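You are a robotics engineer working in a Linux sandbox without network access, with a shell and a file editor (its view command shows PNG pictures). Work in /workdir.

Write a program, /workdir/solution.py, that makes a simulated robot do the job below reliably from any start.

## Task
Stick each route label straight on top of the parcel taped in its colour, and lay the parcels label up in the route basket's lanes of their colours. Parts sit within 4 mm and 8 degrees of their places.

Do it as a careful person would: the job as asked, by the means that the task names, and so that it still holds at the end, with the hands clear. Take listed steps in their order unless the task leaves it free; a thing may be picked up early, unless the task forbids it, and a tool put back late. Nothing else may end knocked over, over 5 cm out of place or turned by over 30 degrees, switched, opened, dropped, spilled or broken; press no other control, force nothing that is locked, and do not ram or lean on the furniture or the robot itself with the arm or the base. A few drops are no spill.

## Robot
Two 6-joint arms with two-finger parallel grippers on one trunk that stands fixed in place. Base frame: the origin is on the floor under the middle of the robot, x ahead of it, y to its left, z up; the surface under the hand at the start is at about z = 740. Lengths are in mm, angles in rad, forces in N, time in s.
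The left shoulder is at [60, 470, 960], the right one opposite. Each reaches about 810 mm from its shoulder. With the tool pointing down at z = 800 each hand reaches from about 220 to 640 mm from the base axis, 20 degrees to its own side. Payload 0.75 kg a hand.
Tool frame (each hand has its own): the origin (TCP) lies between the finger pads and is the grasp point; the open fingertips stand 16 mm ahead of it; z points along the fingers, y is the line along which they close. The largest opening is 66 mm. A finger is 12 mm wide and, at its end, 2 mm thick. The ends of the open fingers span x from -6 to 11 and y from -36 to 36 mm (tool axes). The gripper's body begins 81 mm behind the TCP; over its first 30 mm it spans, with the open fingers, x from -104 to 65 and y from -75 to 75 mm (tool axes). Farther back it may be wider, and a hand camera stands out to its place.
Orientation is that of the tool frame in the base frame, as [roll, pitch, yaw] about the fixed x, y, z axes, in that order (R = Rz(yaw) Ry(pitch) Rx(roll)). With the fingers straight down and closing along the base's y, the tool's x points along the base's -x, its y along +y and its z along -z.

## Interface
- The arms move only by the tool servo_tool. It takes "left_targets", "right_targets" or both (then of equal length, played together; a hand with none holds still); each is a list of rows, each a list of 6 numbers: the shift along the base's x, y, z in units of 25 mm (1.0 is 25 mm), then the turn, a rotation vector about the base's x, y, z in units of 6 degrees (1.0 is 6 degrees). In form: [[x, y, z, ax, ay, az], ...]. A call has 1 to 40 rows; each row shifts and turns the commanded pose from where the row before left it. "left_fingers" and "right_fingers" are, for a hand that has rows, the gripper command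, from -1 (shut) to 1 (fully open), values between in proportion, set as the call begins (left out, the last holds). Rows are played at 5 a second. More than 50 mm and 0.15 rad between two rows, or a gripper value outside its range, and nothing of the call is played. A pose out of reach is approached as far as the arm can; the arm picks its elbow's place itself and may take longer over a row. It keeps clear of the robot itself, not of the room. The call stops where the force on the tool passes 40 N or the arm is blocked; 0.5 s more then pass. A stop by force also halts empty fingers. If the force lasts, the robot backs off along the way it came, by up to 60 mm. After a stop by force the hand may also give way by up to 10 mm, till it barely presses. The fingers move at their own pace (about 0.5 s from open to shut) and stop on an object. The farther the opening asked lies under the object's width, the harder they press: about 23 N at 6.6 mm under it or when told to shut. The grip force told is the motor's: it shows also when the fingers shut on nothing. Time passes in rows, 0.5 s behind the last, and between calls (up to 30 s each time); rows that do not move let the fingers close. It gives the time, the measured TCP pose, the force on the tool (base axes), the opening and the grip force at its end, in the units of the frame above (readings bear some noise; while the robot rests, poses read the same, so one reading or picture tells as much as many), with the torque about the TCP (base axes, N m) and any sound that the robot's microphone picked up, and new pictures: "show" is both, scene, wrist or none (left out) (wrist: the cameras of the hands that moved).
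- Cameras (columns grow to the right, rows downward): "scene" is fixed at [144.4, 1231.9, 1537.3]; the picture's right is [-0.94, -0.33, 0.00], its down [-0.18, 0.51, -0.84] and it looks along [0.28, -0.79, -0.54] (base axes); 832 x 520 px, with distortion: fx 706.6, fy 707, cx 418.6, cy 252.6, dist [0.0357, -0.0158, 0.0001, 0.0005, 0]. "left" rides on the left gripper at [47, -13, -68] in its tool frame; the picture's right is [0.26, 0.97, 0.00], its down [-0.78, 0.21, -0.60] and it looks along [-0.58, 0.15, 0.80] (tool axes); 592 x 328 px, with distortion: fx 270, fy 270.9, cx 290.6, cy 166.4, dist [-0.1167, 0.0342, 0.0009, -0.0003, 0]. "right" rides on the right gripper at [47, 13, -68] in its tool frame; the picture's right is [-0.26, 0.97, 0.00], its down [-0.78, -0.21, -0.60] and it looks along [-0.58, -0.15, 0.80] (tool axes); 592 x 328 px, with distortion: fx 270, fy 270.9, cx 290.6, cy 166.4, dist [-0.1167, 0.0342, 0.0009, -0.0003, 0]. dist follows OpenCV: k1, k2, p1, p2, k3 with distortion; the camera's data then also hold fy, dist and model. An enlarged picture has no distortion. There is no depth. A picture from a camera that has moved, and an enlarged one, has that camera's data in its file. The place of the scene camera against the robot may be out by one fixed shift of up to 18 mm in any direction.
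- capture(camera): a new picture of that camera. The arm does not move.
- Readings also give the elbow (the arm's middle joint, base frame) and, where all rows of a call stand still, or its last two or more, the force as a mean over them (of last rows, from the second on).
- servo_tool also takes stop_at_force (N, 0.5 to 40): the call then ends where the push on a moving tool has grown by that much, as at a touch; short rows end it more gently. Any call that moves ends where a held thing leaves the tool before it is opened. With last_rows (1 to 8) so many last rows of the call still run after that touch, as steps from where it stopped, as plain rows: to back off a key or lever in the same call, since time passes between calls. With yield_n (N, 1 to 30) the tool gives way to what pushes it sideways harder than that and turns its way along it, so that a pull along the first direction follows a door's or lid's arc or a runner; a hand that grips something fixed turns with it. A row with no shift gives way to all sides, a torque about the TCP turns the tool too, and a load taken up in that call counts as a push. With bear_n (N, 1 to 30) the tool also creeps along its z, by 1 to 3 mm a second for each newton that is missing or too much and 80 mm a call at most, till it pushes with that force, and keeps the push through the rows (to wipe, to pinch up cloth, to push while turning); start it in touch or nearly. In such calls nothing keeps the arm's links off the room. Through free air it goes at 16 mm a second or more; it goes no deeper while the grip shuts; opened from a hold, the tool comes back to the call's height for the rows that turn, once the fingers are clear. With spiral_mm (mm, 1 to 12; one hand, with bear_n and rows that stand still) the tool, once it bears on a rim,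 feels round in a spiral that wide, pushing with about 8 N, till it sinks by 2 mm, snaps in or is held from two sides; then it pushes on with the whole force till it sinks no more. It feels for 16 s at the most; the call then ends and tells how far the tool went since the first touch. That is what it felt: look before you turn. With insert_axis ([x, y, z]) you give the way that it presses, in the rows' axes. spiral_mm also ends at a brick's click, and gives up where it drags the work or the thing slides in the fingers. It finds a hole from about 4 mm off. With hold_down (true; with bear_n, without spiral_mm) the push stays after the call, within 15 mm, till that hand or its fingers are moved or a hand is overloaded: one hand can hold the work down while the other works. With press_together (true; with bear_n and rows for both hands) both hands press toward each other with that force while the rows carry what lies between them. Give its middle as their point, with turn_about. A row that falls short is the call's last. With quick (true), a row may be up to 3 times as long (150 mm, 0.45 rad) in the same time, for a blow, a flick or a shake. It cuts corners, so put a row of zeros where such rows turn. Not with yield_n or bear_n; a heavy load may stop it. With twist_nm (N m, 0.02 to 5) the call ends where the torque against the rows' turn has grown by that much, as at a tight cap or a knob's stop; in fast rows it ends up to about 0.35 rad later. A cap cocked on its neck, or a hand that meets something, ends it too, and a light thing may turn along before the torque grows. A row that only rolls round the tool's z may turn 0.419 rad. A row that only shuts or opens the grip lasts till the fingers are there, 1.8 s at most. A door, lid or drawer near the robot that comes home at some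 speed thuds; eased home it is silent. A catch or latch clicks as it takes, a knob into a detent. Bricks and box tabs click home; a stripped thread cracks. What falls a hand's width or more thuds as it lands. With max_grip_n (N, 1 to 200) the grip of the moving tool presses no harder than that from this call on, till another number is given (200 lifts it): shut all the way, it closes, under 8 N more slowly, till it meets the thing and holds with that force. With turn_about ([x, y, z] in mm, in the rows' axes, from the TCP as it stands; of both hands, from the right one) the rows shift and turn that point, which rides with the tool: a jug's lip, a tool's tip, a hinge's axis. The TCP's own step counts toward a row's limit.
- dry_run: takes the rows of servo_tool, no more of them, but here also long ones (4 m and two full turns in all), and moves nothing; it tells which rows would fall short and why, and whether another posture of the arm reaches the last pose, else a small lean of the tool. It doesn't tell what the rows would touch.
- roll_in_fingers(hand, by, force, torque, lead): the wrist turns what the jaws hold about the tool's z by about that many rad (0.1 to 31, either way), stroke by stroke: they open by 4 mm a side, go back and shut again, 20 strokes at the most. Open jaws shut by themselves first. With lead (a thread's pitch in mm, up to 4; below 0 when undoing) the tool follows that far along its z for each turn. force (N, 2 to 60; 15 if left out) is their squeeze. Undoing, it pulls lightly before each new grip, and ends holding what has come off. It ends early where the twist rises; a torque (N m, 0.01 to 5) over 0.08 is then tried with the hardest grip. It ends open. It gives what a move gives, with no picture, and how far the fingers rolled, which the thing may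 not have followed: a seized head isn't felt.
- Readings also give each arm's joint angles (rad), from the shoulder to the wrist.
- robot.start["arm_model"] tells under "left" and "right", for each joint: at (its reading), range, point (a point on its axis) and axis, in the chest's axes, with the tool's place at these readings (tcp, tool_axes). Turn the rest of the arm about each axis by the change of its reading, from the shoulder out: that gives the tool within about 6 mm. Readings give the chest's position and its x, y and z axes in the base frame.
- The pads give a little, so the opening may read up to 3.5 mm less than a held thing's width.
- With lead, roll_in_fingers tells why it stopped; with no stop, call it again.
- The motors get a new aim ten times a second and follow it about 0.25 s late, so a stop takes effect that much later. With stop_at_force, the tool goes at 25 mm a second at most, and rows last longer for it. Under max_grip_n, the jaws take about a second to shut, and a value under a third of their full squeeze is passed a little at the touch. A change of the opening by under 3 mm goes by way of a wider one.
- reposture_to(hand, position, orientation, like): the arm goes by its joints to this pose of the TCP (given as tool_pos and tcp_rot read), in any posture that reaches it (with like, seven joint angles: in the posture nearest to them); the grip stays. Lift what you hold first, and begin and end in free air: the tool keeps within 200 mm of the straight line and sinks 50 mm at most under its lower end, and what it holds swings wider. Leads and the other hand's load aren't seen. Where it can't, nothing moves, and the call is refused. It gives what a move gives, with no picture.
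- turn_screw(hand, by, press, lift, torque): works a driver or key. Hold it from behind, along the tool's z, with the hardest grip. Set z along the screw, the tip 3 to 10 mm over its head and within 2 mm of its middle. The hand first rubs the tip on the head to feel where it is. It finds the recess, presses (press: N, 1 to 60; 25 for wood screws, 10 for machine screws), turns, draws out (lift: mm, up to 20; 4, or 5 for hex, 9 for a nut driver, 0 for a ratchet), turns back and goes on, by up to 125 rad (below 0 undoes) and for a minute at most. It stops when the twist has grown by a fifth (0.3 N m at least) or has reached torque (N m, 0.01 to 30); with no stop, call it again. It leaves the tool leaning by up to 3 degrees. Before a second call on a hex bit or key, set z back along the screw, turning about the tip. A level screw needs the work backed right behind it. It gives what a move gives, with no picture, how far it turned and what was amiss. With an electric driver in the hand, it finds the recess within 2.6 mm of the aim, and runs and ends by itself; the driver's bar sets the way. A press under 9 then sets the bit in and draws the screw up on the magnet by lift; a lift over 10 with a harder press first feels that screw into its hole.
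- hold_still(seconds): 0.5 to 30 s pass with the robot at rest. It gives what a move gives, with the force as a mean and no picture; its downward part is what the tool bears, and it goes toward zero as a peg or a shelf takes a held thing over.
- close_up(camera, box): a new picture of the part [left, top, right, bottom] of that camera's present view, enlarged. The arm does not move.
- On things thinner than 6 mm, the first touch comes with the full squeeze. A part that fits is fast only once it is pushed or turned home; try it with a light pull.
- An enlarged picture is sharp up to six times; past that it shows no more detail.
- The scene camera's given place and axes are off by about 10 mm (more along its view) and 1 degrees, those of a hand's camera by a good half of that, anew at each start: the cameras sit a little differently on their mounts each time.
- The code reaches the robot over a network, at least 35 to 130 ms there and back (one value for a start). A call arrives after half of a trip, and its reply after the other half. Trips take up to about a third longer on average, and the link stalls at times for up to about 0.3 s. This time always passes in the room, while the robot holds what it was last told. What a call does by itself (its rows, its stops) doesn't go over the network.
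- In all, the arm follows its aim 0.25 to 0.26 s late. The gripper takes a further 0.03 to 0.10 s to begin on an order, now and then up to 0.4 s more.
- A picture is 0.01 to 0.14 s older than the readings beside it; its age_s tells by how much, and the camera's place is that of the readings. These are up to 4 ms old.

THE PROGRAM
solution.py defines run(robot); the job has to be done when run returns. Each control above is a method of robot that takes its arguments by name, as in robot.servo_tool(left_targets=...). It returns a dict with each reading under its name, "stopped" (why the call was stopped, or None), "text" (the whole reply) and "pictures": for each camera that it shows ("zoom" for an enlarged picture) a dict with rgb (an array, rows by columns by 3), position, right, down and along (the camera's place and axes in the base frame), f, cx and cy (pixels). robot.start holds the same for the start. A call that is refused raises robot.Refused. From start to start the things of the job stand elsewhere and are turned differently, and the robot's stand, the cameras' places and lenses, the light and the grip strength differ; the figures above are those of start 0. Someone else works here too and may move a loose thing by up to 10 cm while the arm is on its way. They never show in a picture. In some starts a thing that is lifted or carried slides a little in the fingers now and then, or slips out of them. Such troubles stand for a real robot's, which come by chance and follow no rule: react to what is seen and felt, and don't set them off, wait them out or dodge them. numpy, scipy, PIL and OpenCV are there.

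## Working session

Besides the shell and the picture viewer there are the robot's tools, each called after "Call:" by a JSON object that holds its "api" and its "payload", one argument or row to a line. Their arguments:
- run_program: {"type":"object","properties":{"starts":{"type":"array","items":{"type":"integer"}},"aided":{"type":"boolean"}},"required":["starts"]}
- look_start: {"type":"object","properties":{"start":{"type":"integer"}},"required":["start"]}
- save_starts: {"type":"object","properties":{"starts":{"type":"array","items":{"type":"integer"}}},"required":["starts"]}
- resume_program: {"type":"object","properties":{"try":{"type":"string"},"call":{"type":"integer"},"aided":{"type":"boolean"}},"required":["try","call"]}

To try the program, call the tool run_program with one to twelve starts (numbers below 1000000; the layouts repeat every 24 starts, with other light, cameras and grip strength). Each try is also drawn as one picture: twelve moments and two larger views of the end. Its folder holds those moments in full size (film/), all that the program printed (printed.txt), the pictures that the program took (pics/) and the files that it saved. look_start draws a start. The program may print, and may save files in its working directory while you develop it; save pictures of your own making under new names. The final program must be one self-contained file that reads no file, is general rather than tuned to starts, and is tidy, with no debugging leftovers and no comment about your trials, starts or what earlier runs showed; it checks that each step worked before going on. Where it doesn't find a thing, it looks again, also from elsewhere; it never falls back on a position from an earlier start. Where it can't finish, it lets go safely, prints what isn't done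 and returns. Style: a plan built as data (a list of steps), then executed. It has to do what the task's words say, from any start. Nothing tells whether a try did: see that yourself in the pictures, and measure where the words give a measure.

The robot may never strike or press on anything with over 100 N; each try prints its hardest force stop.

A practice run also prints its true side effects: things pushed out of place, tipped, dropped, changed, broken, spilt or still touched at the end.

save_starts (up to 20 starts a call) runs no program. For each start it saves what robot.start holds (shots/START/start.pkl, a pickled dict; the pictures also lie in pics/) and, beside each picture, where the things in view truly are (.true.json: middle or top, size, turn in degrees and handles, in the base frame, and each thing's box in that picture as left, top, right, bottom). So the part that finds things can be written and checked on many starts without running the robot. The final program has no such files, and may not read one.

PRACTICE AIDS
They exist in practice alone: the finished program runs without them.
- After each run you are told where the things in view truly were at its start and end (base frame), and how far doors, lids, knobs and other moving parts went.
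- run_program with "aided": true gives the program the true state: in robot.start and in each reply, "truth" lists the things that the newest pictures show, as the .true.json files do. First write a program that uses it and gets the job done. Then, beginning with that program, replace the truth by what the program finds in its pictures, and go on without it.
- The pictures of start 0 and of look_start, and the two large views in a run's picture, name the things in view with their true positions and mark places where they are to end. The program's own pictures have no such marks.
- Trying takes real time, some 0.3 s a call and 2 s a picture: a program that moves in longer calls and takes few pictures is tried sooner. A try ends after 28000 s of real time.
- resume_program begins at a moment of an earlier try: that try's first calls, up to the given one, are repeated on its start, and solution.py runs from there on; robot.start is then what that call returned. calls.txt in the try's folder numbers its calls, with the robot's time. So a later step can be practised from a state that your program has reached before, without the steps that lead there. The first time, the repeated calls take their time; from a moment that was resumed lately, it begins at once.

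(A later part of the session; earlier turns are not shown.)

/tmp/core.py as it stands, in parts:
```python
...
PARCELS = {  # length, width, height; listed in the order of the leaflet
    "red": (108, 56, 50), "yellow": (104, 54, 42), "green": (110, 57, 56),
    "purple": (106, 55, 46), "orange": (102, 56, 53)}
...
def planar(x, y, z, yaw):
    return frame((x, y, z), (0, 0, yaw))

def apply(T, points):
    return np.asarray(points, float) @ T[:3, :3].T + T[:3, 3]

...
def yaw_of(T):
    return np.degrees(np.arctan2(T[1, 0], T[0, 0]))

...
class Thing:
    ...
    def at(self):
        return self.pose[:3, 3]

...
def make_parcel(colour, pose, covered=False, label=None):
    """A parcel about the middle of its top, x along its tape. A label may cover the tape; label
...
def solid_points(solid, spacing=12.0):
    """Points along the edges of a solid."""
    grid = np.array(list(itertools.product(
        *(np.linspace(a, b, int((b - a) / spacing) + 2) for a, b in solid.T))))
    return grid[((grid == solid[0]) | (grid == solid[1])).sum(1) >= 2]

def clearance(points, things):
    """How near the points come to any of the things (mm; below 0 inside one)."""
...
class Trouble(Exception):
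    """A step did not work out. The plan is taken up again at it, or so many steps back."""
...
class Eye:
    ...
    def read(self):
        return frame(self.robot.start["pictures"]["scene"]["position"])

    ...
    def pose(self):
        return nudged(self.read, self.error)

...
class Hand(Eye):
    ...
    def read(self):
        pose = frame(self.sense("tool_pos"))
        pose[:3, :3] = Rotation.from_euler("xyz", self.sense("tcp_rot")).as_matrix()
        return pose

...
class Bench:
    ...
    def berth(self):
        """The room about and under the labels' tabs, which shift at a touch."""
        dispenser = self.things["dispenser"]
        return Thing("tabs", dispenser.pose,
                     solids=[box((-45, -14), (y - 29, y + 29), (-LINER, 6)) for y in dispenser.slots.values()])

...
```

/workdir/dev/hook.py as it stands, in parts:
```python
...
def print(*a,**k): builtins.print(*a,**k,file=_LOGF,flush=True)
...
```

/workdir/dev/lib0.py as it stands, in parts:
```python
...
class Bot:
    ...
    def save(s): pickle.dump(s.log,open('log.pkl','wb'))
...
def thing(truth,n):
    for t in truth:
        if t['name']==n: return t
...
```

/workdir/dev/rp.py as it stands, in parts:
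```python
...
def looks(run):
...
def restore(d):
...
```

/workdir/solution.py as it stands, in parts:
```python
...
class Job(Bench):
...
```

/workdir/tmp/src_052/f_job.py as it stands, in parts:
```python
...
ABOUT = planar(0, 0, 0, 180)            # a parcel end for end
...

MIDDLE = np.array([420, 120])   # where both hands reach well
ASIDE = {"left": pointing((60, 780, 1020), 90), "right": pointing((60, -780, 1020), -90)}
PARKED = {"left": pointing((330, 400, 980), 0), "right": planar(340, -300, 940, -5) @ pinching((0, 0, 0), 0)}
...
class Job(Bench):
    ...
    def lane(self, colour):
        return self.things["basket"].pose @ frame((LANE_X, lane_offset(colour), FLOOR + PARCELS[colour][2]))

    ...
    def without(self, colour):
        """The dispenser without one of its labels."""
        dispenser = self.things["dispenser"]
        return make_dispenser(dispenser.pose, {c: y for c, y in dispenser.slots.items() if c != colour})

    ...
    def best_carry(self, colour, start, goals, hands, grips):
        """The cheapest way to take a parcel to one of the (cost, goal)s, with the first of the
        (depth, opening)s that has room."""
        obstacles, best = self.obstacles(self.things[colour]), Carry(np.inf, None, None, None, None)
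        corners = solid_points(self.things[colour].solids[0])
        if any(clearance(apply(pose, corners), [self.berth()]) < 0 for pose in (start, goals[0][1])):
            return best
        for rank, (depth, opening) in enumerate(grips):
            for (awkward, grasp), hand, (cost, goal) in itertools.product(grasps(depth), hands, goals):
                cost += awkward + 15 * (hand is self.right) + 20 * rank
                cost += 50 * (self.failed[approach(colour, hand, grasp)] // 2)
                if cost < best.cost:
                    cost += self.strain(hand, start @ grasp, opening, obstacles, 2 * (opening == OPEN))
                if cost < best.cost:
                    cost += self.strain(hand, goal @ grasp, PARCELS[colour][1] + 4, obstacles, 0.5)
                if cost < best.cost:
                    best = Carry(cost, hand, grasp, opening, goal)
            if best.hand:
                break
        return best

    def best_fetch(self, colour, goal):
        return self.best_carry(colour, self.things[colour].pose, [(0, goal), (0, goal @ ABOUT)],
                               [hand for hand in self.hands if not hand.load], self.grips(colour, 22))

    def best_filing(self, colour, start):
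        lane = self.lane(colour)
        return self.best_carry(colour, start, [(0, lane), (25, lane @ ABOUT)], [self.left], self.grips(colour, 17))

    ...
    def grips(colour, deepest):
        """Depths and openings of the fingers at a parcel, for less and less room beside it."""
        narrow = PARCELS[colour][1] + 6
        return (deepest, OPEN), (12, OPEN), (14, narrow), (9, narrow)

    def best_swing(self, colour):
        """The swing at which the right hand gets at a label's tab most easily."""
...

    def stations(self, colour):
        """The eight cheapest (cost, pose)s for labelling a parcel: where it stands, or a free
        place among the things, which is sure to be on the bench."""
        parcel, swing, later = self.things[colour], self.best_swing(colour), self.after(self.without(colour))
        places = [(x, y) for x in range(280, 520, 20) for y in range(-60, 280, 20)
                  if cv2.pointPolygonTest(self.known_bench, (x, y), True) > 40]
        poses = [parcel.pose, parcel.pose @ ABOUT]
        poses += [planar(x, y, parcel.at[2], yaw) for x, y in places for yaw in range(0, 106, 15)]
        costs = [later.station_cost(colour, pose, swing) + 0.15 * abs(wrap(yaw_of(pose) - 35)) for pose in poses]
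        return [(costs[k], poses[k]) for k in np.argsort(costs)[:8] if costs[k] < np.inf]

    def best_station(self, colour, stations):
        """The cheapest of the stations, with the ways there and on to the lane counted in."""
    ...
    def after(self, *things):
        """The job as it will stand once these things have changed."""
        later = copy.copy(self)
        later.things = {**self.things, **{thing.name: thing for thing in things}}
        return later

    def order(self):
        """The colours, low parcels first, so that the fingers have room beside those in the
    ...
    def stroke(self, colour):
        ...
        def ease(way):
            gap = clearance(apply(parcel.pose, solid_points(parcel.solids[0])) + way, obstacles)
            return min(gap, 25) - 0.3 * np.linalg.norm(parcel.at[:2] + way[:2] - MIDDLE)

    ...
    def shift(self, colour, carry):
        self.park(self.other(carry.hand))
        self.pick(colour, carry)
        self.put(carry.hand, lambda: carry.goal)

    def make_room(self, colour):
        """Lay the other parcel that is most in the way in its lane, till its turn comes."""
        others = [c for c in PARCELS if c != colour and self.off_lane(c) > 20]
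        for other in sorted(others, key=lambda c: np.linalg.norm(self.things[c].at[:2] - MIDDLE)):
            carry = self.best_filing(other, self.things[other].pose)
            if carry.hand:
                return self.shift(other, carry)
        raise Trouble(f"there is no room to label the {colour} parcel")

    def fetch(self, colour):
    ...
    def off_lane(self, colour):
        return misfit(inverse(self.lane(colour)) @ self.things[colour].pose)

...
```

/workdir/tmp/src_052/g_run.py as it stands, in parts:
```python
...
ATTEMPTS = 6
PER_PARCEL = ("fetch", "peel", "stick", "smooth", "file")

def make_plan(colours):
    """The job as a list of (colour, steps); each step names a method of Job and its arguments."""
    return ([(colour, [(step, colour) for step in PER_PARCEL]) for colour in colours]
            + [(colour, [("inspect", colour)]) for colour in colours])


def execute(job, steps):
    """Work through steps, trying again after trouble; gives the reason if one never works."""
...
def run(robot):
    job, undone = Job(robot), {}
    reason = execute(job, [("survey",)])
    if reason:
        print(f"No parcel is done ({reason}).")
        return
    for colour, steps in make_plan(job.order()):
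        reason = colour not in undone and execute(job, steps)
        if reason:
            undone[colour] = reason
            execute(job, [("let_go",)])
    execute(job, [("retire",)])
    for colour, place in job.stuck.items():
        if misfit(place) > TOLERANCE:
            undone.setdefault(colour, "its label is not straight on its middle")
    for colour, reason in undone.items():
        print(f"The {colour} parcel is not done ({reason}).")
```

```bash
cd /workdir && python3 - <<'E'
p='src/f_job.py'; s=open(p).read()
old=s[s.index('    def stations(self, colour):'):s.index('        poses = [parcel.pose, parcel.pose @ ABOUT]')]
new='''    def places(self, far, left):
        """Points among the things, and so surely on the bench, up to so far ahead and to the left."""
        return [(x, y) for x in range(280, far, 20) for y in range(-60, left, 20)
                if cv2.pointPolygonTest(self.known_bench, (x, y), True) > 40]

    def best_siding(self, colour):
        """The cheapest way to set a parcel down on a free place well out of the way."""
        parcel = self.things[colour]
        obstacles, outline = self.obstacles(parcel), solid_points(parcel.solids[0])
        poses = [planar(*place, parcel.at[2], yaw) for place in self.places(600, 560) for yaw in range(0, 360, 15)
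                 if off_middle(place) > off_middle(parcel.at) + 100]
        gaps = [min(30, clearance(apply(pose, outline), obstacles)) for pose in poses]
        goals = [(60 - 2 * gaps[k], poses[k]) for k in np.argsort(gaps)[::-1][:16] if gaps[k] > 12]
        return self.best_carry(colour, parcel.pose, goals, [self.left], self.grips(colour, 22))

    def stations(self, colour):
        """The eight cheapest (cost, pose)s for labelling a parcel: where it stands, or a free place."""
        parcel, swing, later = self.things[colour], self.best_swing(colour), self.after(self.without(colour))
'''
s=s.replace(old,new)
s=s.replace("poses += [planar(x, y, parcel.at[2], yaw) for x, y in places for yaw in range(0, 106, 15)]",
            "poses += [planar(*place, parcel.at[2], yaw) for place in self.places(520, 280) for yaw in range(0, 106, 15)]")
old=s[s.index('    def make_room(self, colour):'):s.index('        raise Trouble(f"there is no room to label')]
new='''    def make_room(self, colour):
        """Set aside the other parcel that is most in the way, in its lane if the bench is full."""
        others = [c for c in PARCELS if c != colour and self.off_lane(c) > 20]
        for other in sorted(others, key=lambda c: off_middle(self.things[c].at)):
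            for carry in (self.best_siding(other), self.best_filing(other, self.things[other].pose)):
                if carry.hand:
                    return self.shift(other, carry)
'''
s=s.replace(old,new)
s=s.replace("        if any(clearance(apply(pose, corners), [self.berth()]) < 0 for pose in (start, goals[0][1])):",
            "        if not goals or any(clearance(apply(pose, corners), [self.berth()]) < 0 for pose in (start, goals[0][1])):")
s=s.replace("return min(gap, 25) - 0.3 * np.linalg.norm(parcel.at[:2] + way[:2] - MIDDLE)","return min(gap, 25) - 0.3 * off_middle(parcel.at + way)")
s=s.replace('''MIDDLE = np.array([420, 120])   # where both hands reach well
''','''def off_middle(point):
    """How far a point lies from the middle of the bench, where both hands reach well."""
    return np.hypot(point[0] - 420, point[1] - 120)


''')
open(p,'w').write(s)
E
grep -n "MIDDLE" src/f_job.py; awk 'length>120' src/*.py; diff tmp/src_052/f_job.py src/f_job.py
cat > dev/park.py <<'E'
exec(open('/workdir/dev/rp.py').read())
L=looks('045_start140')
job,eye=restore(L[4])
corners = np.vstack([apply(thing.pose, solid_points(solid, 999)) for thing in job.things.values() for solid in thing.solids])
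job.known_bench = cv2.convexHull(corners[:, :2].astype(np.float32))
def sh(c): return (round(c.cost,1),c.hand and c.hand.name,c.opening,None if c.goal is None else (np.round(c.goal[:2,3]).tolist(),round(yaw_of(c.goal))),None if c.grasp is None else np.round(c.grasp[:3,3]).tolist())
for o in PARCELS:
    t=time.time(); c=job.best_siding(o); print(o,sh(c),round(time.time()-t,1))
c=job.best_siding('red')
j=job.after(make_parcel('red',c.goal))
for col in ['yellow', 'purple', 'red', 'orange', 'green']:
    st=j.stations(col); cost,pose=j.best_station(col,st)
    print(col,len(st),round(cost,1) if cost<1e9 else cost,None if pose is None else (np.round(pose[:2,3]),round(yaw_of(pose)),sh(j.best_fetch(col,pose)),sh(j.best_filing(col,pose))))
    j=j.after(make_parcel(col,j.lane(col)),j.without(col))
E
python3 dev/park.py
```

```text
64c64,68
< MIDDLE = np.array([420, 120])   # where both hands reach well
---
> def off_middle(point):
>     """How far a point lies from the middle of the bench, where both hands reach well."""
>     return np.hypot(point[0] - 420, point[1] - 120)
> 
> 
197c201
<         if any(clearance(apply(pose, corners), [self.berth()]) < 0 for pose in (start, goals[0][1])):
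---
>         if not goals or any(clearance(apply(pose, corners), [self.berth()]) < 0 for pose in (start, goals[0][1])):
252a257,271
>     def places(self, far, left):
>         """Points among the things, and so surely on the bench, up to so far ahead and to the left."""
>         return [(x, y) for x in range(280, far, 20) for y in range(-60, left, 20)
>                 if cv2.pointPolygonTest(self.known_bench, (x, y), True) > 40]
> 
>     def best_siding(self, colour):
>         """The cheapest way to set a parcel down on a free place well out of the way."""
>         parcel = self.things[colour]
>         obstacles, outline = self.obstacles(parcel), solid_points(parcel.solids[0])
>         poses = [planar(*place, parcel.at[2], yaw) for place in self.places(600, 560) for yaw in range(0, 360, 15)
>                  if off_middle(place) > off_middle(parcel.at) + 100]
>         gaps = [min(30, clearance(apply(pose, outline), obstacles)) for pose in poses]
>         goals = [(60 - 2 * gaps[k], poses[k]) for k in np.argsort(gaps)[::-1][:16] if gaps[k] > 12]
>         return self.best_carry(colour, parcel.pose, goals, [self.left], self.grips(colour, 22))
> 
254,255c273
<         """The eight cheapest (cost, pose)s for labelling a parcel: where it stands, or a free
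<         place among the things, which is sure to be on the bench."""
---
>         """The eight cheapest (cost, pose)s for labelling a parcel: where it stands, or a free place."""
257,258d274
<         places = [(x, y) for x in range(280, 520, 20) for y in range(-60, 280, 20)
<                   if cv2.pointPolygonTest(self.known_bench, (x, y), True) > 40]
260c276
<         poses += [planar(x, y, parcel.at[2], yaw) for x, y in places for yaw in range(0, 106, 15)]
---
>         poses += [planar(*place, parcel.at[2], yaw) for place in self.places(520, 280) for yaw in range(0, 106, 15)]
353c369
<             return min(gap, 25) - 0.3 * np.linalg.norm(parcel.at[:2] + way[:2] - MIDDLE)
---
>             return min(gap, 25) - 0.3 * off_middle(parcel.at + way)
387c403
<         """Lay the other parcel that is most in the way in its lane, till its turn comes."""
---
>         """Set aside the other parcel that is most in the way, in its lane if the bench is full."""
389,392c405,408
<         for other in sorted(others, key=lambda c: np.linalg.norm(self.things[c].at[:2] - MIDDLE)):
<             carry = self.best_filing(other, self.things[other].pose)
<             if carry.hand:
<                 return self.shift(other, carry)
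---
>         for other in sorted(others, key=lambda c: off_middle(self.things[c].at)):
>             for carry in (self.best_siding(other), self.best_filing(other, self.things[other].pose)):
>                 if carry.hand:
>                     return self.shift(other, carry)
red (np.float64(24.8), 'left', 66, ([440.0, 460.0], 75), [-0.0, 0.0, -6.0]) 3.1
yellow (inf, None, None, None, None) 0.0
green (np.float64(63.1), 'left', 66, ([440.0, 460.0], -105), [36.0, -0.0, -7.0]) 2.3
purple (np.float64(23.2), 'left', 66, ([440.0, 480.0], -105), [-0.0, 0.0, -6.0]) 1.8
orange (np.float64(23.9), 'left', 66, ([440.0, 480.0], -105), [-0.0, 0.0, -6.0]) 0.3
yellow 0 inf None
purple 5 24.8 (array([380., 140.]), 30, (0.0, 'left', 66, ([380.0, 140.0], 30), [-0.0, 0.0, -6.0]), (0.0, 'left', 66, ([552.0, 221.0], -5), [-0.0, 0.0, -1.0]))
red 6 24.0 (array([380., 160.]), 30, (0.0, 'left', 66, ([380.0, 160.0], 30), [-0.0, 0.0, -6.0]), (np.float64(0.5), 'left', 66, ([571.0, 442.0], -5), [-0.0, 0.0, -1.0]))
orange 8 23.7 (array([380., 160.]), 30, (0.0, 'left', 66, ([380.0, 160.0], 30), [-0.0, 0.0, -6.0]), (np.float64(10.3), 'left', 66, ([545.0, 147.0], -5), [-3.0, 0.0, -1.0]))
green 8 8.1 (array([320.,  15.]), 89, (37.4, 'left', 66, ([320.0, 15.0], 89), [36.0, -0.0, -7.0]), (62.4, 'left', 66, ([558.0, 294.0], 175), [36.0, -0.0, -2.0]))
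```

```bash
cd /workdir && python3 - <<'E'
p='src/f_job.py'; s=open(p).read()
s=s.replace('''    def make_room(self, colour):
        """Set aside the other parcel that is most in the way, in its lane if the bench is full."""
        others = [c for c in PARCELS if c != colour and self.off_lane(c) > 20]
''','''    def make_room(self, colour=None):
        """Set aside the other parcel that is most in the way, in its lane if the bench is full."""
        others = [c for c in PARCELS if c != colour and self.off_lane(c) > 20]
''')
s=s.replace('''        raise Trouble(f"there is no room to label the {colour} parcel")
''','''        raise Trouble("there is no room for labelling")

    def unclutter(self):
        """Set parcels aside till there is room to label one of them."""
        for _ in PARCELS:
            if any(self.stations(colour) for colour in PARCELS):
                break
            self.make_room()
''')
open(p,'w').write(s)
p='src/g_run.py'; s=open(p).read()
s=s.replace('''    reason = execute(job, [("survey",)])
    if reason:
        print(''','''    reason = execute(job, PREPARATION)
    if reason:
        execute(job, [("let_go",)] if job.anchored else [])
        print(''')
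s=s.replace('PER_PARCEL = (','PREPARATION = [("survey",), ("unclutter",)]\nPER_PARCEL = (')
open(p,'w').write(s)
E
cat > dev/park.py <<'E'
exec(open('/workdir/dev/rp.py').read())
L=looks('045_start140')
job,eye=restore(L[4])
corners = np.vstack([apply(thing.pose, solid_points(solid, 999)) for thing in job.things.values() for solid in thing.solids])
job.known_bench = cv2.convexHull(corners[:, :2].astype(np.float32))
def sh(c): return (round(float(c.cost),1),c.hand and c.hand.name,c.opening,None if c.goal is None else (np.round(c.goal[:2,3]).tolist(),round(yaw_of(c.goal))),None if c.grasp is None else np.round(c.grasp[:3,3]).tolist())
c=job.best_siding('red')
j=job.after(make_parcel('red',c.goal))
t=time.time(); o=j.order(); print(o,time.time()-t)
for col in o:
    st=j.stations(col); cost,pose=j.best_station(col,st)
    print(col,len(st),round(cost,1) if cost<1e9 else cost,None if pose is None else (np.round(pose[:2,3]),round(yaw_of(pose)),sh(j.best_fetch(col,pose)),sh(j.best_filing(col,pose))))
    j=j.after(make_parcel(col,j.lane(col)),j.without(col))
E
python3 dev/park.py; cat src/g_run.py | sed -n 28,55p
```

```text
['purple', 'yellow', 'red', 'orange', 'green'] 18.956228733062744
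purple 5 24.8 (array([380., 140.]), 30, (0.0, 'left', 66, ([380.0, 140.0], 30), [-0.0, 0.0, -6.0]), (0.0, 'left', 66, ([552.0, 221.0], -5), [-0.0, 0.0, -1.0]))
yellow 4 31.0 (array([380., 160.]), 30, (0.0, 'left', 66, ([380.0, 160.0], 30), [-0.0, 0.0, -6.0]), (0.0, 'left', 66, ([564.0, 368.0], -5), [-0.0, 0.0, -1.0]))
red 6 24.0 (array([380., 160.]), 30, (0.0, 'left', 66, ([380.0, 160.0], 30), [-0.0, 0.0, -6.0]), (0.5, 'left', 66, ([571.0, 442.0], -5), [-0.0, 0.0, -1.0]))
orange 8 23.7 (array([380., 160.]), 30, (0.0, 'left', 66, ([380.0, 160.0], 30), [-0.0, 0.0, -6.0]), (10.3, 'left', 66, ([545.0, 147.0], -5), [-3.0, 0.0, -1.0]))
green 8 8.1 (array([320.,  15.]), 89, (37.4, 'left', 66, ([320.0, 15.0], 89), [36.0, -0.0, -7.0]), (62.4, 'left', 66, ([558.0, 294.0], 175), [36.0, -0.0, -2.0]))
                return reason
            at -= getattr(trouble, "back", 0)
    return None


def run(robot):
    job, undone = Job(robot), {}
    reason = execute(job, PREPARATION)
    if reason:
        execute(job, [("let_go",)] if job.anchored else [])
        print(f"No parcel is done ({reason}).")
        return
    for colour, steps in make_plan(job.order()):
        reason = colour not in undone and execute(job, steps)
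        if reason:
            undone[colour] = reason
            execute(job, [("let_go",)])
    execute(job, [("retire",)])
    for colour, place in job.stuck.items():
        if misfit(place) > TOLERANCE:
            undone.setdefault(colour, "its label is not straight on its middle")
    for colour, reason in undone.items():
        print(f"The {colour} parcel is not done ({reason}).")
```

```bash
cd /workdir && python3 - <<'E'
p='src/g_run.py'; s=open(p).read()
s=s.replace('PREPARATION = [("survey",), ("unclutter",)]\n','')
old=s[s.index('def run(robot):'):s.index('    execute(job, [("retire",)])')]
new='''def execute_or_let_go(job, steps):
    reason = execute(job, steps)
    if reason:
        execute(job, [("let_go",)])
    return reason


def run(robot):
    job, undone = Job(robot), {}
    reason = execute(job, [("survey",)])
    if reason:
        print(f"No parcel is done ({reason}).")
        return
    execute_or_let_go(job, [("unclutter",)])
    for colour, steps in make_plan(job.order()):
        reason = colour not in undone and execute_or_let_go(job, steps)
        if reason:
            undone[colour] = reason
'''
s=s.replace(old,new); open(p,'w').write(s)
E
dev/b.sh; tail -45 solution.py; cat dev/meas.py
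```

```text
1889 lines


def execute(job, steps):
    """Work through steps, trying again after trouble; gives the reason if one never works."""
    troubles, at, reason = collections.Counter(), 0, None
    while at < len(steps):
        step, *arguments = steps[at]
        try:
            if reason:
                job.recover()
            getattr(job, step)(*arguments)
            at, reason = at + 1, None
        except (Trouble, job.robot.Refused) as trouble:
            reason = f"{step}: {trouble}"
            troubles[step] += 1
            if troubles[step] == ATTEMPTS:
                return reason
            at -= getattr(trouble, "back", 0)
    return None


def execute_or_let_go(job, steps):
    reason = execute(job, steps)
    if reason:
        execute(job, [("let_go",)])
    return reason


def run(robot):
    job, undone = Job(robot), {}
    reason = execute(job, [("survey",)])
    if reason:
        print(f"No parcel is done ({reason}).")
        return
    execute_or_let_go(job, [("unclutter",)])
    for colour, steps in make_plan(job.order()):
        reason = colour not in undone and execute_or_let_go(job, steps)
        if reason:
            undone[colour] = reason
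    execute(job, [("retire",)])
    for colour, place in job.stuck.items():
        if misfit(place) > TOLERANCE:
            undone.setdefault(colour, "its label is not straight on its middle")
    for colour, reason in undone.items():
        print(f"The {colour} parcel is not done ({reason}).")
"stdin: per start one line: start; basket x y yaw; then 5 x (parcel x y z yaw label x y z yaw)"
import sys,numpy as np
H=dict(red=50,yel=42,gre=56,pur=46,ora=53)
w=lambda a:(a+90)%180-90
for l in sys.stdin:
    if not l.strip(): continue
    v=np.array(l.replace(';',' ').split(),float); s,b,r=int(v[0]),v[1:4],v[4:].reshape(5,8)
    a=np.radians(b[2]+90); ex=np.array([np.cos(a),np.sin(a)]); ey=np.array([-np.sin(a),np.cos(a)])
    out=[];wl=wp=wa=0
    for k,(c,p) in enumerate(zip(H,r)):
        d=p[:2]-b[:2]-ey*(2-k)*74; dl=np.hypot(*(p[4:6]-p[:2])); dz=p[6]-p[2]-H[c]/2; z=p[2]-H[c]/2-744
        wl=max(wl,dl); wp=max(wp,np.hypot(*d)); wa=max(wa,abs(w(p[7]-p[3])),abs(w(p[3]-b[2])))
        out.append(f'{c} L{dl:.1f}/{dz:+.1f} P{d@ex:+.1f},{d@ey:+.1f},{z:+.1f}')
    print(s,f'label<={wl:.1f} lane<={wp:.1f} turn<={wa:.0f} |',' '.join(out))
```

Call:
{"api": "run_program", "payload": {
  "starts": [188,212,236,260]
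}}

```text
start 188: the program ran to its end; ended at 959 s after 661 calls; force stops 0; side effects: none; picture: runs/060_start188/film.png
truly, at the start (base frame, mm): route basket middle [557.0, 293.0, 787.0], turned -95.0 degrees; red-taped parcel middle [328.0, 130.0, 765.0], turned -79.0 degrees; red route label middle [398.0, -52.0, 815.0], turned -84.0 degrees; yellow-taped parcel middle [360.0, 487.0, 761.0], turned 156.0 degrees; yellow route label middle [415.0, -234.0, 815.0], turned -84.0 degrees; green-taped parcel middle [314.0, 17.0, 768.0], turned 178.0 degrees; green route label middle [392.0, 9.0, 815.0], turned -84.0 degrees; purple-taped parcel middle [349.0, 226.0, 763.0], turned -104.0 degrees; purple route label middle [409.0, -173.0, 815.0], turned -84.0 degrees; orange-taped parcel middle [345.0, 359.0, 766.0], turned -100.0 degrees; orange route label middle [403.0, -112.0, 815.0], turned -84.0 degrees; label dispenser middle [438.0, -109.0, 777.0], turned -84.0 degrees
truly, at the end (base frame, mm): route basket middle [557.0, 293.0, 787.0], turned -95.0 degrees; red-taped parcel middle [571.0, 440.0, 769.0], turned -95.0 degrees; red route label middle [571.0, 441.0, 794.0], turned -95.0 degrees; yellow-taped parcel middle [565.0, 366.0, 765.0], turned 85.0 degrees; yellow route label middle [563.0, 365.0, 786.0], turned -96.0 degrees; green-taped parcel middle [558.0, 293.0, 772.0], turned 84.0 degrees; green route label middle [558.0, 292.0, 800.0], turned -96.0 degrees; purple-taped parcel middle [550.0, 220.0, 767.0], turned 84.0 degrees; purple route label middle [550.0, 219.0, 790.0], turned -96.0 degrees; orange-taped parcel middle [543.0, 146.0, 770.0], turned 85.0 degrees; orange route label middle [543.0,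 146.0, 797.0], turned -95.0 degrees; leaflet middle [794.0, 99.0, 873.0], turned -92.0 degrees; label dispenser middle [439.0, -109.0, 777.0], turned -84.0 degrees; track roller middle [525.0, -535.0, 762.0], turned 90.0 degrees; track roller middle [525.0, -578.0, 762.0], turned 90.0 degrees; brake roller middle [525.0, -615.0, 762.0], turned 90.0 degrees
truly, parts that move: brown folding box inner wall turns from 90 (shut) to 0 (open) degrees: -0 at the start, -0 to -0 on the way, -0 at the end; brown folding box wall top turns from 90 (shut) to 0 (open) degrees: -0 at the start, -0 to -0 on the way, -0 at the end

start 212: the program ran to its end; ended at 911 s after 652 calls; force stops 0; side effects: none; picture: runs/060_start212/film.png
truly, at the start (base frame, mm): route basket middle [557.0, 293.0, 787.0], turned -95.0 degrees; red-taped parcel middle [328.0, 130.0, 765.0], turned -79.0 degrees; red route label middle [398.0, -52.0, 815.0], turned -84.0 degrees; yellow-taped parcel middle [360.0, 487.0, 761.0], turned 156.0 degrees; yellow route label middle [415.0, -234.0, 815.0], turned -84.0 degrees; green-taped parcel middle [314.0, 17.0, 768.0], turned 178.0 degrees; green route label middle [392.0, 9.0, 815.0], turned -84.0 degrees; purple-taped parcel middle [349.0, 226.0, 763.0], turned -104.0 degrees; purple route label middle [409.0, -173.0, 815.0], turned -84.0 degrees; orange-taped parcel middle [345.0, 359.0, 766.0], turned -100.0 degrees; orange route label middle [403.0, -112.0, 815.0], turned -84.0 degrees; label dispenser middle [438.0, -109.0, 777.0], turned -84.0 degrees
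truly, at the end (base frame, mm): route basket middle [557.0, 293.0, 787.0], turned -95.0 degrees; red-taped parcel middle [571.0, 440.0, 769.0], turned -95.0 degrees; red route label middle [570.0, 440.0, 794.0], turned -95.0 degrees; yellow-taped parcel middle [565.0, 366.0, 765.0], turned 85.0 degrees; yellow route label middle [564.0, 365.0, 786.0], turned -96.0 degrees; green-taped parcel middle [557.0, 294.0, 772.0], turned 85.0 degrees; green route label middle [557.0, 293.0, 800.0], turned -96.0 degrees; purple-taped parcel middle [550.0, 220.0, 767.0], turned 85.0 degrees; purple route label middle [550.0, 220.0, 790.0], turned -95.0 degrees; orange-taped parcel middle [543.0, 146.0, 770.0], turned 85.0 degrees; orange route label middle [542.0, 145.0, 797.0], turned -95.0 degrees; leaflet middle [794.0, 99.0, 873.0], turned -92.0 degrees; label dispenser middle [440.0, -109.0, 777.0], turned -84.0 degrees; track roller middle [525.0, -535.0, 762.0], turned 90.0 degrees; track roller middle [525.0, -578.0, 762.0], turned 90.0 degrees; brake roller middle [525.0, -615.0, 762.0], turned 90.0 degrees
truly, parts that move: brown folding box inner wall turns from 90 (shut) to 0 (open) degrees: -0 at the start, -0 to -0 on the way, -0 at the end; brown folding box wall top turns from 90 (shut) to 0 (open) degrees: -0 at the start, -0 to -0 on the way, -0 at the end

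start 236: the program ran to its end; ended at 999 s after 740 calls; force stops 0; side effects: none; picture: runs/060_start236/film.png
truly, at the start (base frame, mm): route basket middle [557.0, 293.0, 787.0], turned -95.0 degrees; red-taped parcel middle [328.0, 130.0, 765.0], turned -79.0 degrees; red route label middle [398.0, -52.0, 815.0], turned -84.0 degrees; yellow-taped parcel middle [360.0, 487.0, 761.0], turned 156.0 degrees; yellow route label middle [415.0, -234.0, 815.0], turned -84.0 degrees; green-taped parcel middle [314.0, 17.0, 768.0], turned 178.0 degrees; green route label middle [392.0, 9.0, 815.0], turned -84.0 degrees; purple-taped parcel middle [349.0, 226.0, 763.0], turned -104.0 degrees; purple route label middle [409.0, -173.0, 815.0], turned -84.0 degrees; orange-taped parcel middle [345.0, 359.0, 766.0], turned -100.0 degrees; orange route label middle [403.0, -112.0, 815.0], turned -84.0 degrees; label dispenser middle [438.0, -109.0, 777.0], turned -84.0 degrees
truly, at the end (base frame, mm): route basket middle [557.0, 294.0, 787.0], turned -95.0 degrees; red-taped parcel middle [572.0, 441.0, 769.0], turned -95.0 degrees; red route label middle [572.0, 440.0, 794.0], turned -96.0 degrees; yellow-taped parcel middle [564.0, 368.0, 765.0], turned 85.0 degrees; yellow route label middle [564.0, 367.0, 786.0], turned -95.0 degrees; green-taped parcel middle [557.0, 293.0, 772.0], turned 85.0 degrees; green route label middle [557.0, 291.0, 800.0], turned -96.0 degrees; purple-taped parcel middle [551.0, 219.0, 767.0], turned 84.0 degrees; purple route label middle [550.0, 218.0, 790.0], turned -96.0 degrees; orange-taped parcel middle [543.0, 146.0, 770.0], turned 84.0 degrees; orange route label middle [543.0, 146.0, 797.0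], turned -96.0 degrees; leaflet middle [794.0, 99.0, 873.0], turned -92.0 degrees; label dispenser middle [440.0, -109.0, 777.0], turned -84.0 degrees; track roller middle [525.0, -535.0, 762.0], turned 90.0 degrees; track roller middle [525.0, -578.0, 762.0], turned 90.0 degrees; brake roller middle [525.0, -615.0, 762.0], turned 90.0 degrees
truly, parts that move: brown folding box inner wall turns from 90 (shut) to 0 (open) degrees: -0 at the start, -0 to -0 on the way, -0 at the end; brown folding box wall top turns from 90 (shut) to 0 (open) degrees: -0 at the start, -0 to -0 on the way, -0 at the end; brown folding box front wall turns from 90 (shut) to 0 (open) degrees: -0 at the start, -0 to -0 on the way, -0 at the end; brown folding box right front ear turns from 90 (shut) to 0 (open) degrees: -0 at the start, -0 to -0 on the way, -0 at the end

start 260: the program ran to its end; ended at 1031 s after 718 calls; force stops 0; side effects: none; picture: runs/060_start260/film.png
truly, at the start (base frame, mm): route basket middle [557.0, 293.0, 787.0], turned -95.0 degrees; red-taped parcel middle [328.0, 130.0, 765.0], turned -79.0 degrees; red route label middle [398.0, -52.0, 815.0], turned -84.0 degrees; yellow-taped parcel middle [360.0, 487.0, 761.0], turned 156.0 degrees; yellow route label middle [415.0, -234.0, 815.0], turned -84.0 degrees; green-taped parcel middle [314.0, 17.0, 768.0], turned 178.0 degrees; green route label middle [392.0, 9.0, 815.0], turned -84.0 degrees; purple-taped parcel middle [349.0, 226.0, 763.0], turned -104.0 degrees; purple route label middle [409.0, -173.0, 815.0], turned -84.0 degrees; orange-taped parcel middle [345.0, 359.0, 766.0], turned -100.0 degrees; orange route label middle [403.0, -112.0, 815.0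], turned -84.0 degrees; label dispenser middle [438.0, -109.0, 777.0], turned -84.0 degrees
truly, at the end (base frame, mm): route basket middle [557.0, 293.0, 787.0], turned -95.0 degrees; red-taped parcel middle [571.0, 440.0, 769.0], turned -95.0 degrees; red route label middle [570.0, 440.0, 794.0], turned -95.0 degrees; yellow-taped parcel middle [564.0, 366.0, 765.0], turned 85.0 degrees; yellow route label middle [563.0, 364.0, 786.0], turned -96.0 degrees; green-taped parcel middle [557.0, 295.0, 772.0], turned 85.0 degrees; green route label middle [556.0, 294.0, 800.0], turned -95.0 degrees; purple-taped parcel middle [550.0, 219.0, 767.0], turned 84.0 degrees; purple route label middle [549.0, 220.0, 790.0], turned -96.0 degrees; orange-taped parcel middle [543.0, 146.0, 770.0], turned 85.0 degrees; orange route label middle [542.0, 146.0, 797.0], turned -95.0 degrees; leaflet middle [794.0, 99.0, 873.0], turned -92.0 degrees; label dispenser middle [439.0, -109.0, 777.0], turned -84.0 degrees; track roller middle [525.0, -535.0, 762.0], turned 90.0 degrees; roller rest middle [525.0, -618.0, 746.0], turned -90.0 degrees
truly, parts that move: brown folding box left front ear turns from 90 (shut) to 0 (open) degrees: -0 at the start, -0 to -0 on the way, -0 at the end; brown folding box left side turns from 90 (shut) to 0 (open) degrees: -0 at the start, -0 to -0 on the way, -0 at the end; brown folding box inner wall turns from 90 (shut) to 0 (open) degrees: -0 at the start, -0 to -0 on the way, -0 at the end; brown folding box wall top turns from 90 (shut) to 0 (open) degrees: -0 at the start, -0 to -0 on the way, -0 at the end
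```

```bash
cd /workdir && cmp solution.py runs/060_start188/solution.py && echo same && cp solution.py tmp/solution_060.py && rm -rf tmp/src_060 && cp -r src tmp/src_060 && wc -c runs/060_start*/printed.txt && python3 dev/meas.py <<E
188; 557 293 -95; 571 440 769 -95 571 441 794 -95; 565 366 765 85 563 365 786 -96; 558 293 772 84 558 292 800 -96; 550 220 767 84 550 219 790 -96; 543 146 770 85 543 146 797 -95
212; 557 293 -95; 571 440 769 -95 570 440 794 -95; 565 366 765 85 564 365 786 -96; 557 294 772 85 557 293 800 -96; 550 220 767 85 550 220 790 -95; 543 146 770 85 542 145 797 -95
236; 557 294 -95; 572 441 769 -95 572 440 794 -96; 564 368 765 85 564 367 786 -95; 557 293 772 85 557 291 800 -96; 551 219 767 84 550 218 790 -96; 543 146 770 84 543 146 797 -96
260; 557 293 -95; 571 440 769 -95 570 440 794 -95; 564 366 765 85 563 364 786 -96; 557 295 772 85 556 294 800 -95; 550 219 767 84 549 220 790 -96; 543 146 770 85 542 146 797 -95
E
head -30 runs/060_start236/calls.txt | cut -c1-220
```

```text
same
0 runs/060_start188/printed.txt
0 runs/060_start212/printed.txt
0 runs/060_start236/printed.txt
0 runs/060_start260/printed.txt
0 total
188 label<=2.2 lane<=1.7 turn<=1 | red L1.0/+0.0 P+1.1,-0.3,+0.0 yel L2.2/+0.0 P+1.6,-0.6,+0.0 gre L1.0/+0.0 P+1.0,+0.1,+0.0 pur L1.0/+0.0 P-0.6,+0.7,+0.0 ora L0.0/+0.5 P-1.1,+0.3,-0.5
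212 label<=1.4 lane<=1.7 turn<=1 | red L1.0/+0.0 P+1.1,-0.3,+0.0 yel L1.4/+0.0 P+1.6,-0.6,+0.0 gre L1.0/+0.0 P-0.1,+1.0,+0.0 pur L0.0/+0.0 P-0.6,+0.7,+0.0 ora L1.4/+0.5 P-1.1,+0.3,-0.5
236 label<=2.0 lane<=2.1 turn<=1 | red L1.0/+0.0 P+2.1,-0.3,+0.0 yel L1.0/+0.0 P+0.5,+0.3,+0.0 gre L2.0/+0.0 P+0.1,-1.0,+0.0 pur L1.4/+0.0 P+0.6,-1.2,+0.0 ora L0.0/+0.5 P-1.0,-0.7,-0.5
260 label<=2.2 lane<=2.0 turn<=1 | red L1.0/+0.0 P+1.1,-0.3,+0.0 yel L2.2/+0.0 P+0.6,-0.7,+0.0 gre L1.4/+0.0 P-0.2,+2.0,+0.0 pur L1.4/+0.0 P-0.5,-0.3,+0.0 ora L1.0/+0.5 P-1.1,+0.3,-0.5
1 0.1 s capture
2 0.4 s capture
3 0.8 s capture
4 9.2 s reposture_to
5 10.0 s servo_tool
6 13.5 s reposture_to
7 14.3 s servo_tool
8 14.4 s close_up
9 21.5 s servo_tool
10 21.5 s capture
11 26.8 s servo_tool
12 26.8 s capture
13 56.9 s capture
14 63.3 s servo_tool
15 68.1 s servo_tool
16 68.1 s capture
17 69.8 s servo_tool
18 71.2 s servo_tool
19 71.2 s capture
20 73.6 s servo_tool
21 74.9 s servo_tool
22 76.3 s servo_tool
23 77.4 s servo_tool
24 79.0 s servo_tool
25 82.6 s servo_tool
26 83.8 s servo_tool
27 84.7 s servo_tool
28 84.8 s capture
29 86.0 s servo_tool
30 86.1 s capture
```

View /workdir/runs/060_start188/film.png

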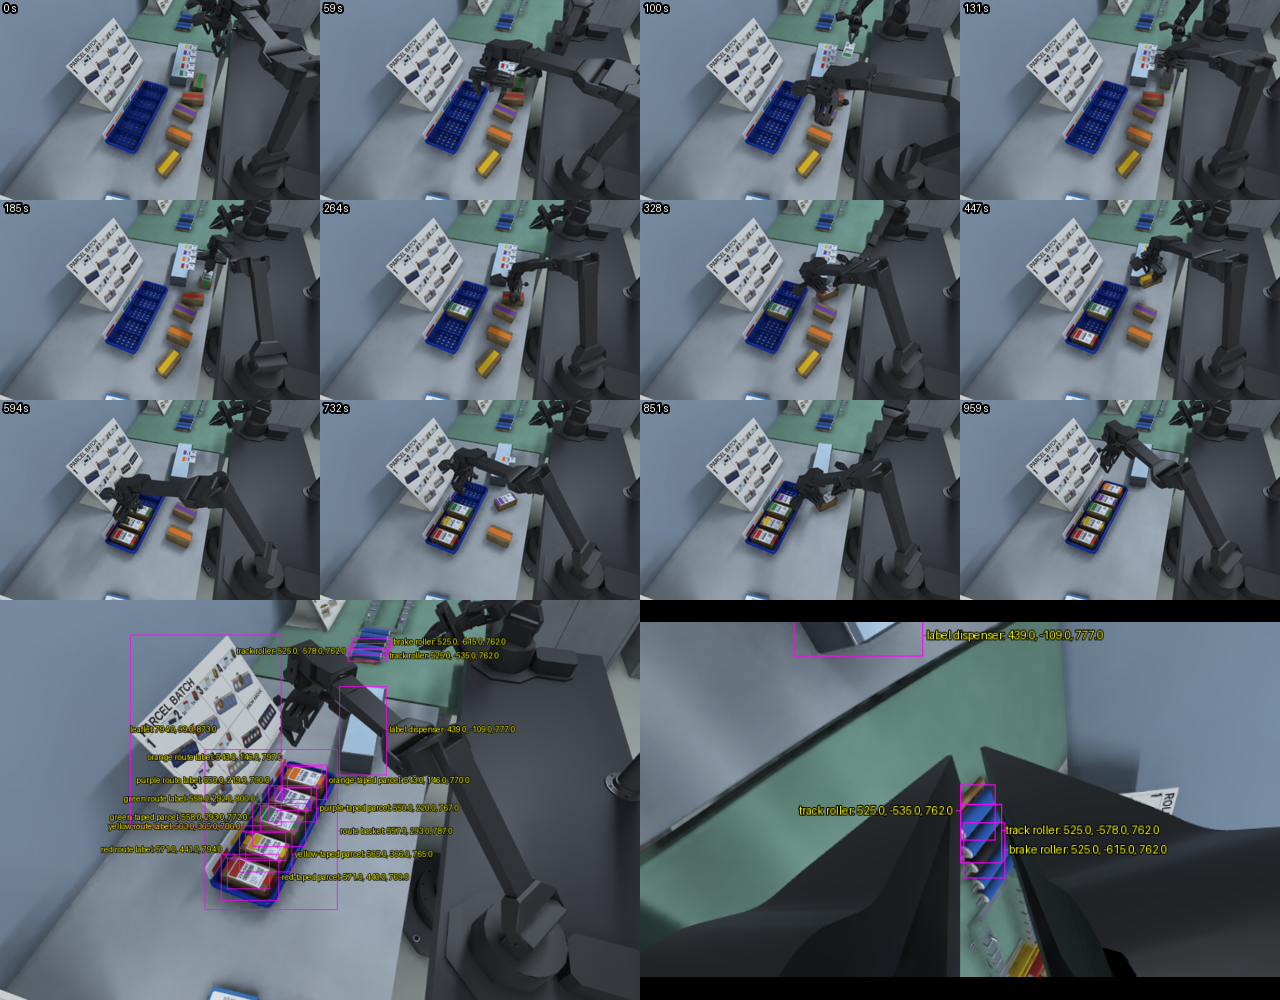

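```bash
cd /workdir && python3 - <<'E'
from PIL import Image
ims=[Image.open(f'runs/060_start{s}/film.png').crop((0,0,1280,600)) for s in (212,236,260)]
o=Image.new('RGB',(1280,1800))
for k,i in enumerate(ims): o.paste(i,(0,600*k))
o.save('tmp/three.png')
E
```

```text
(no output)
```

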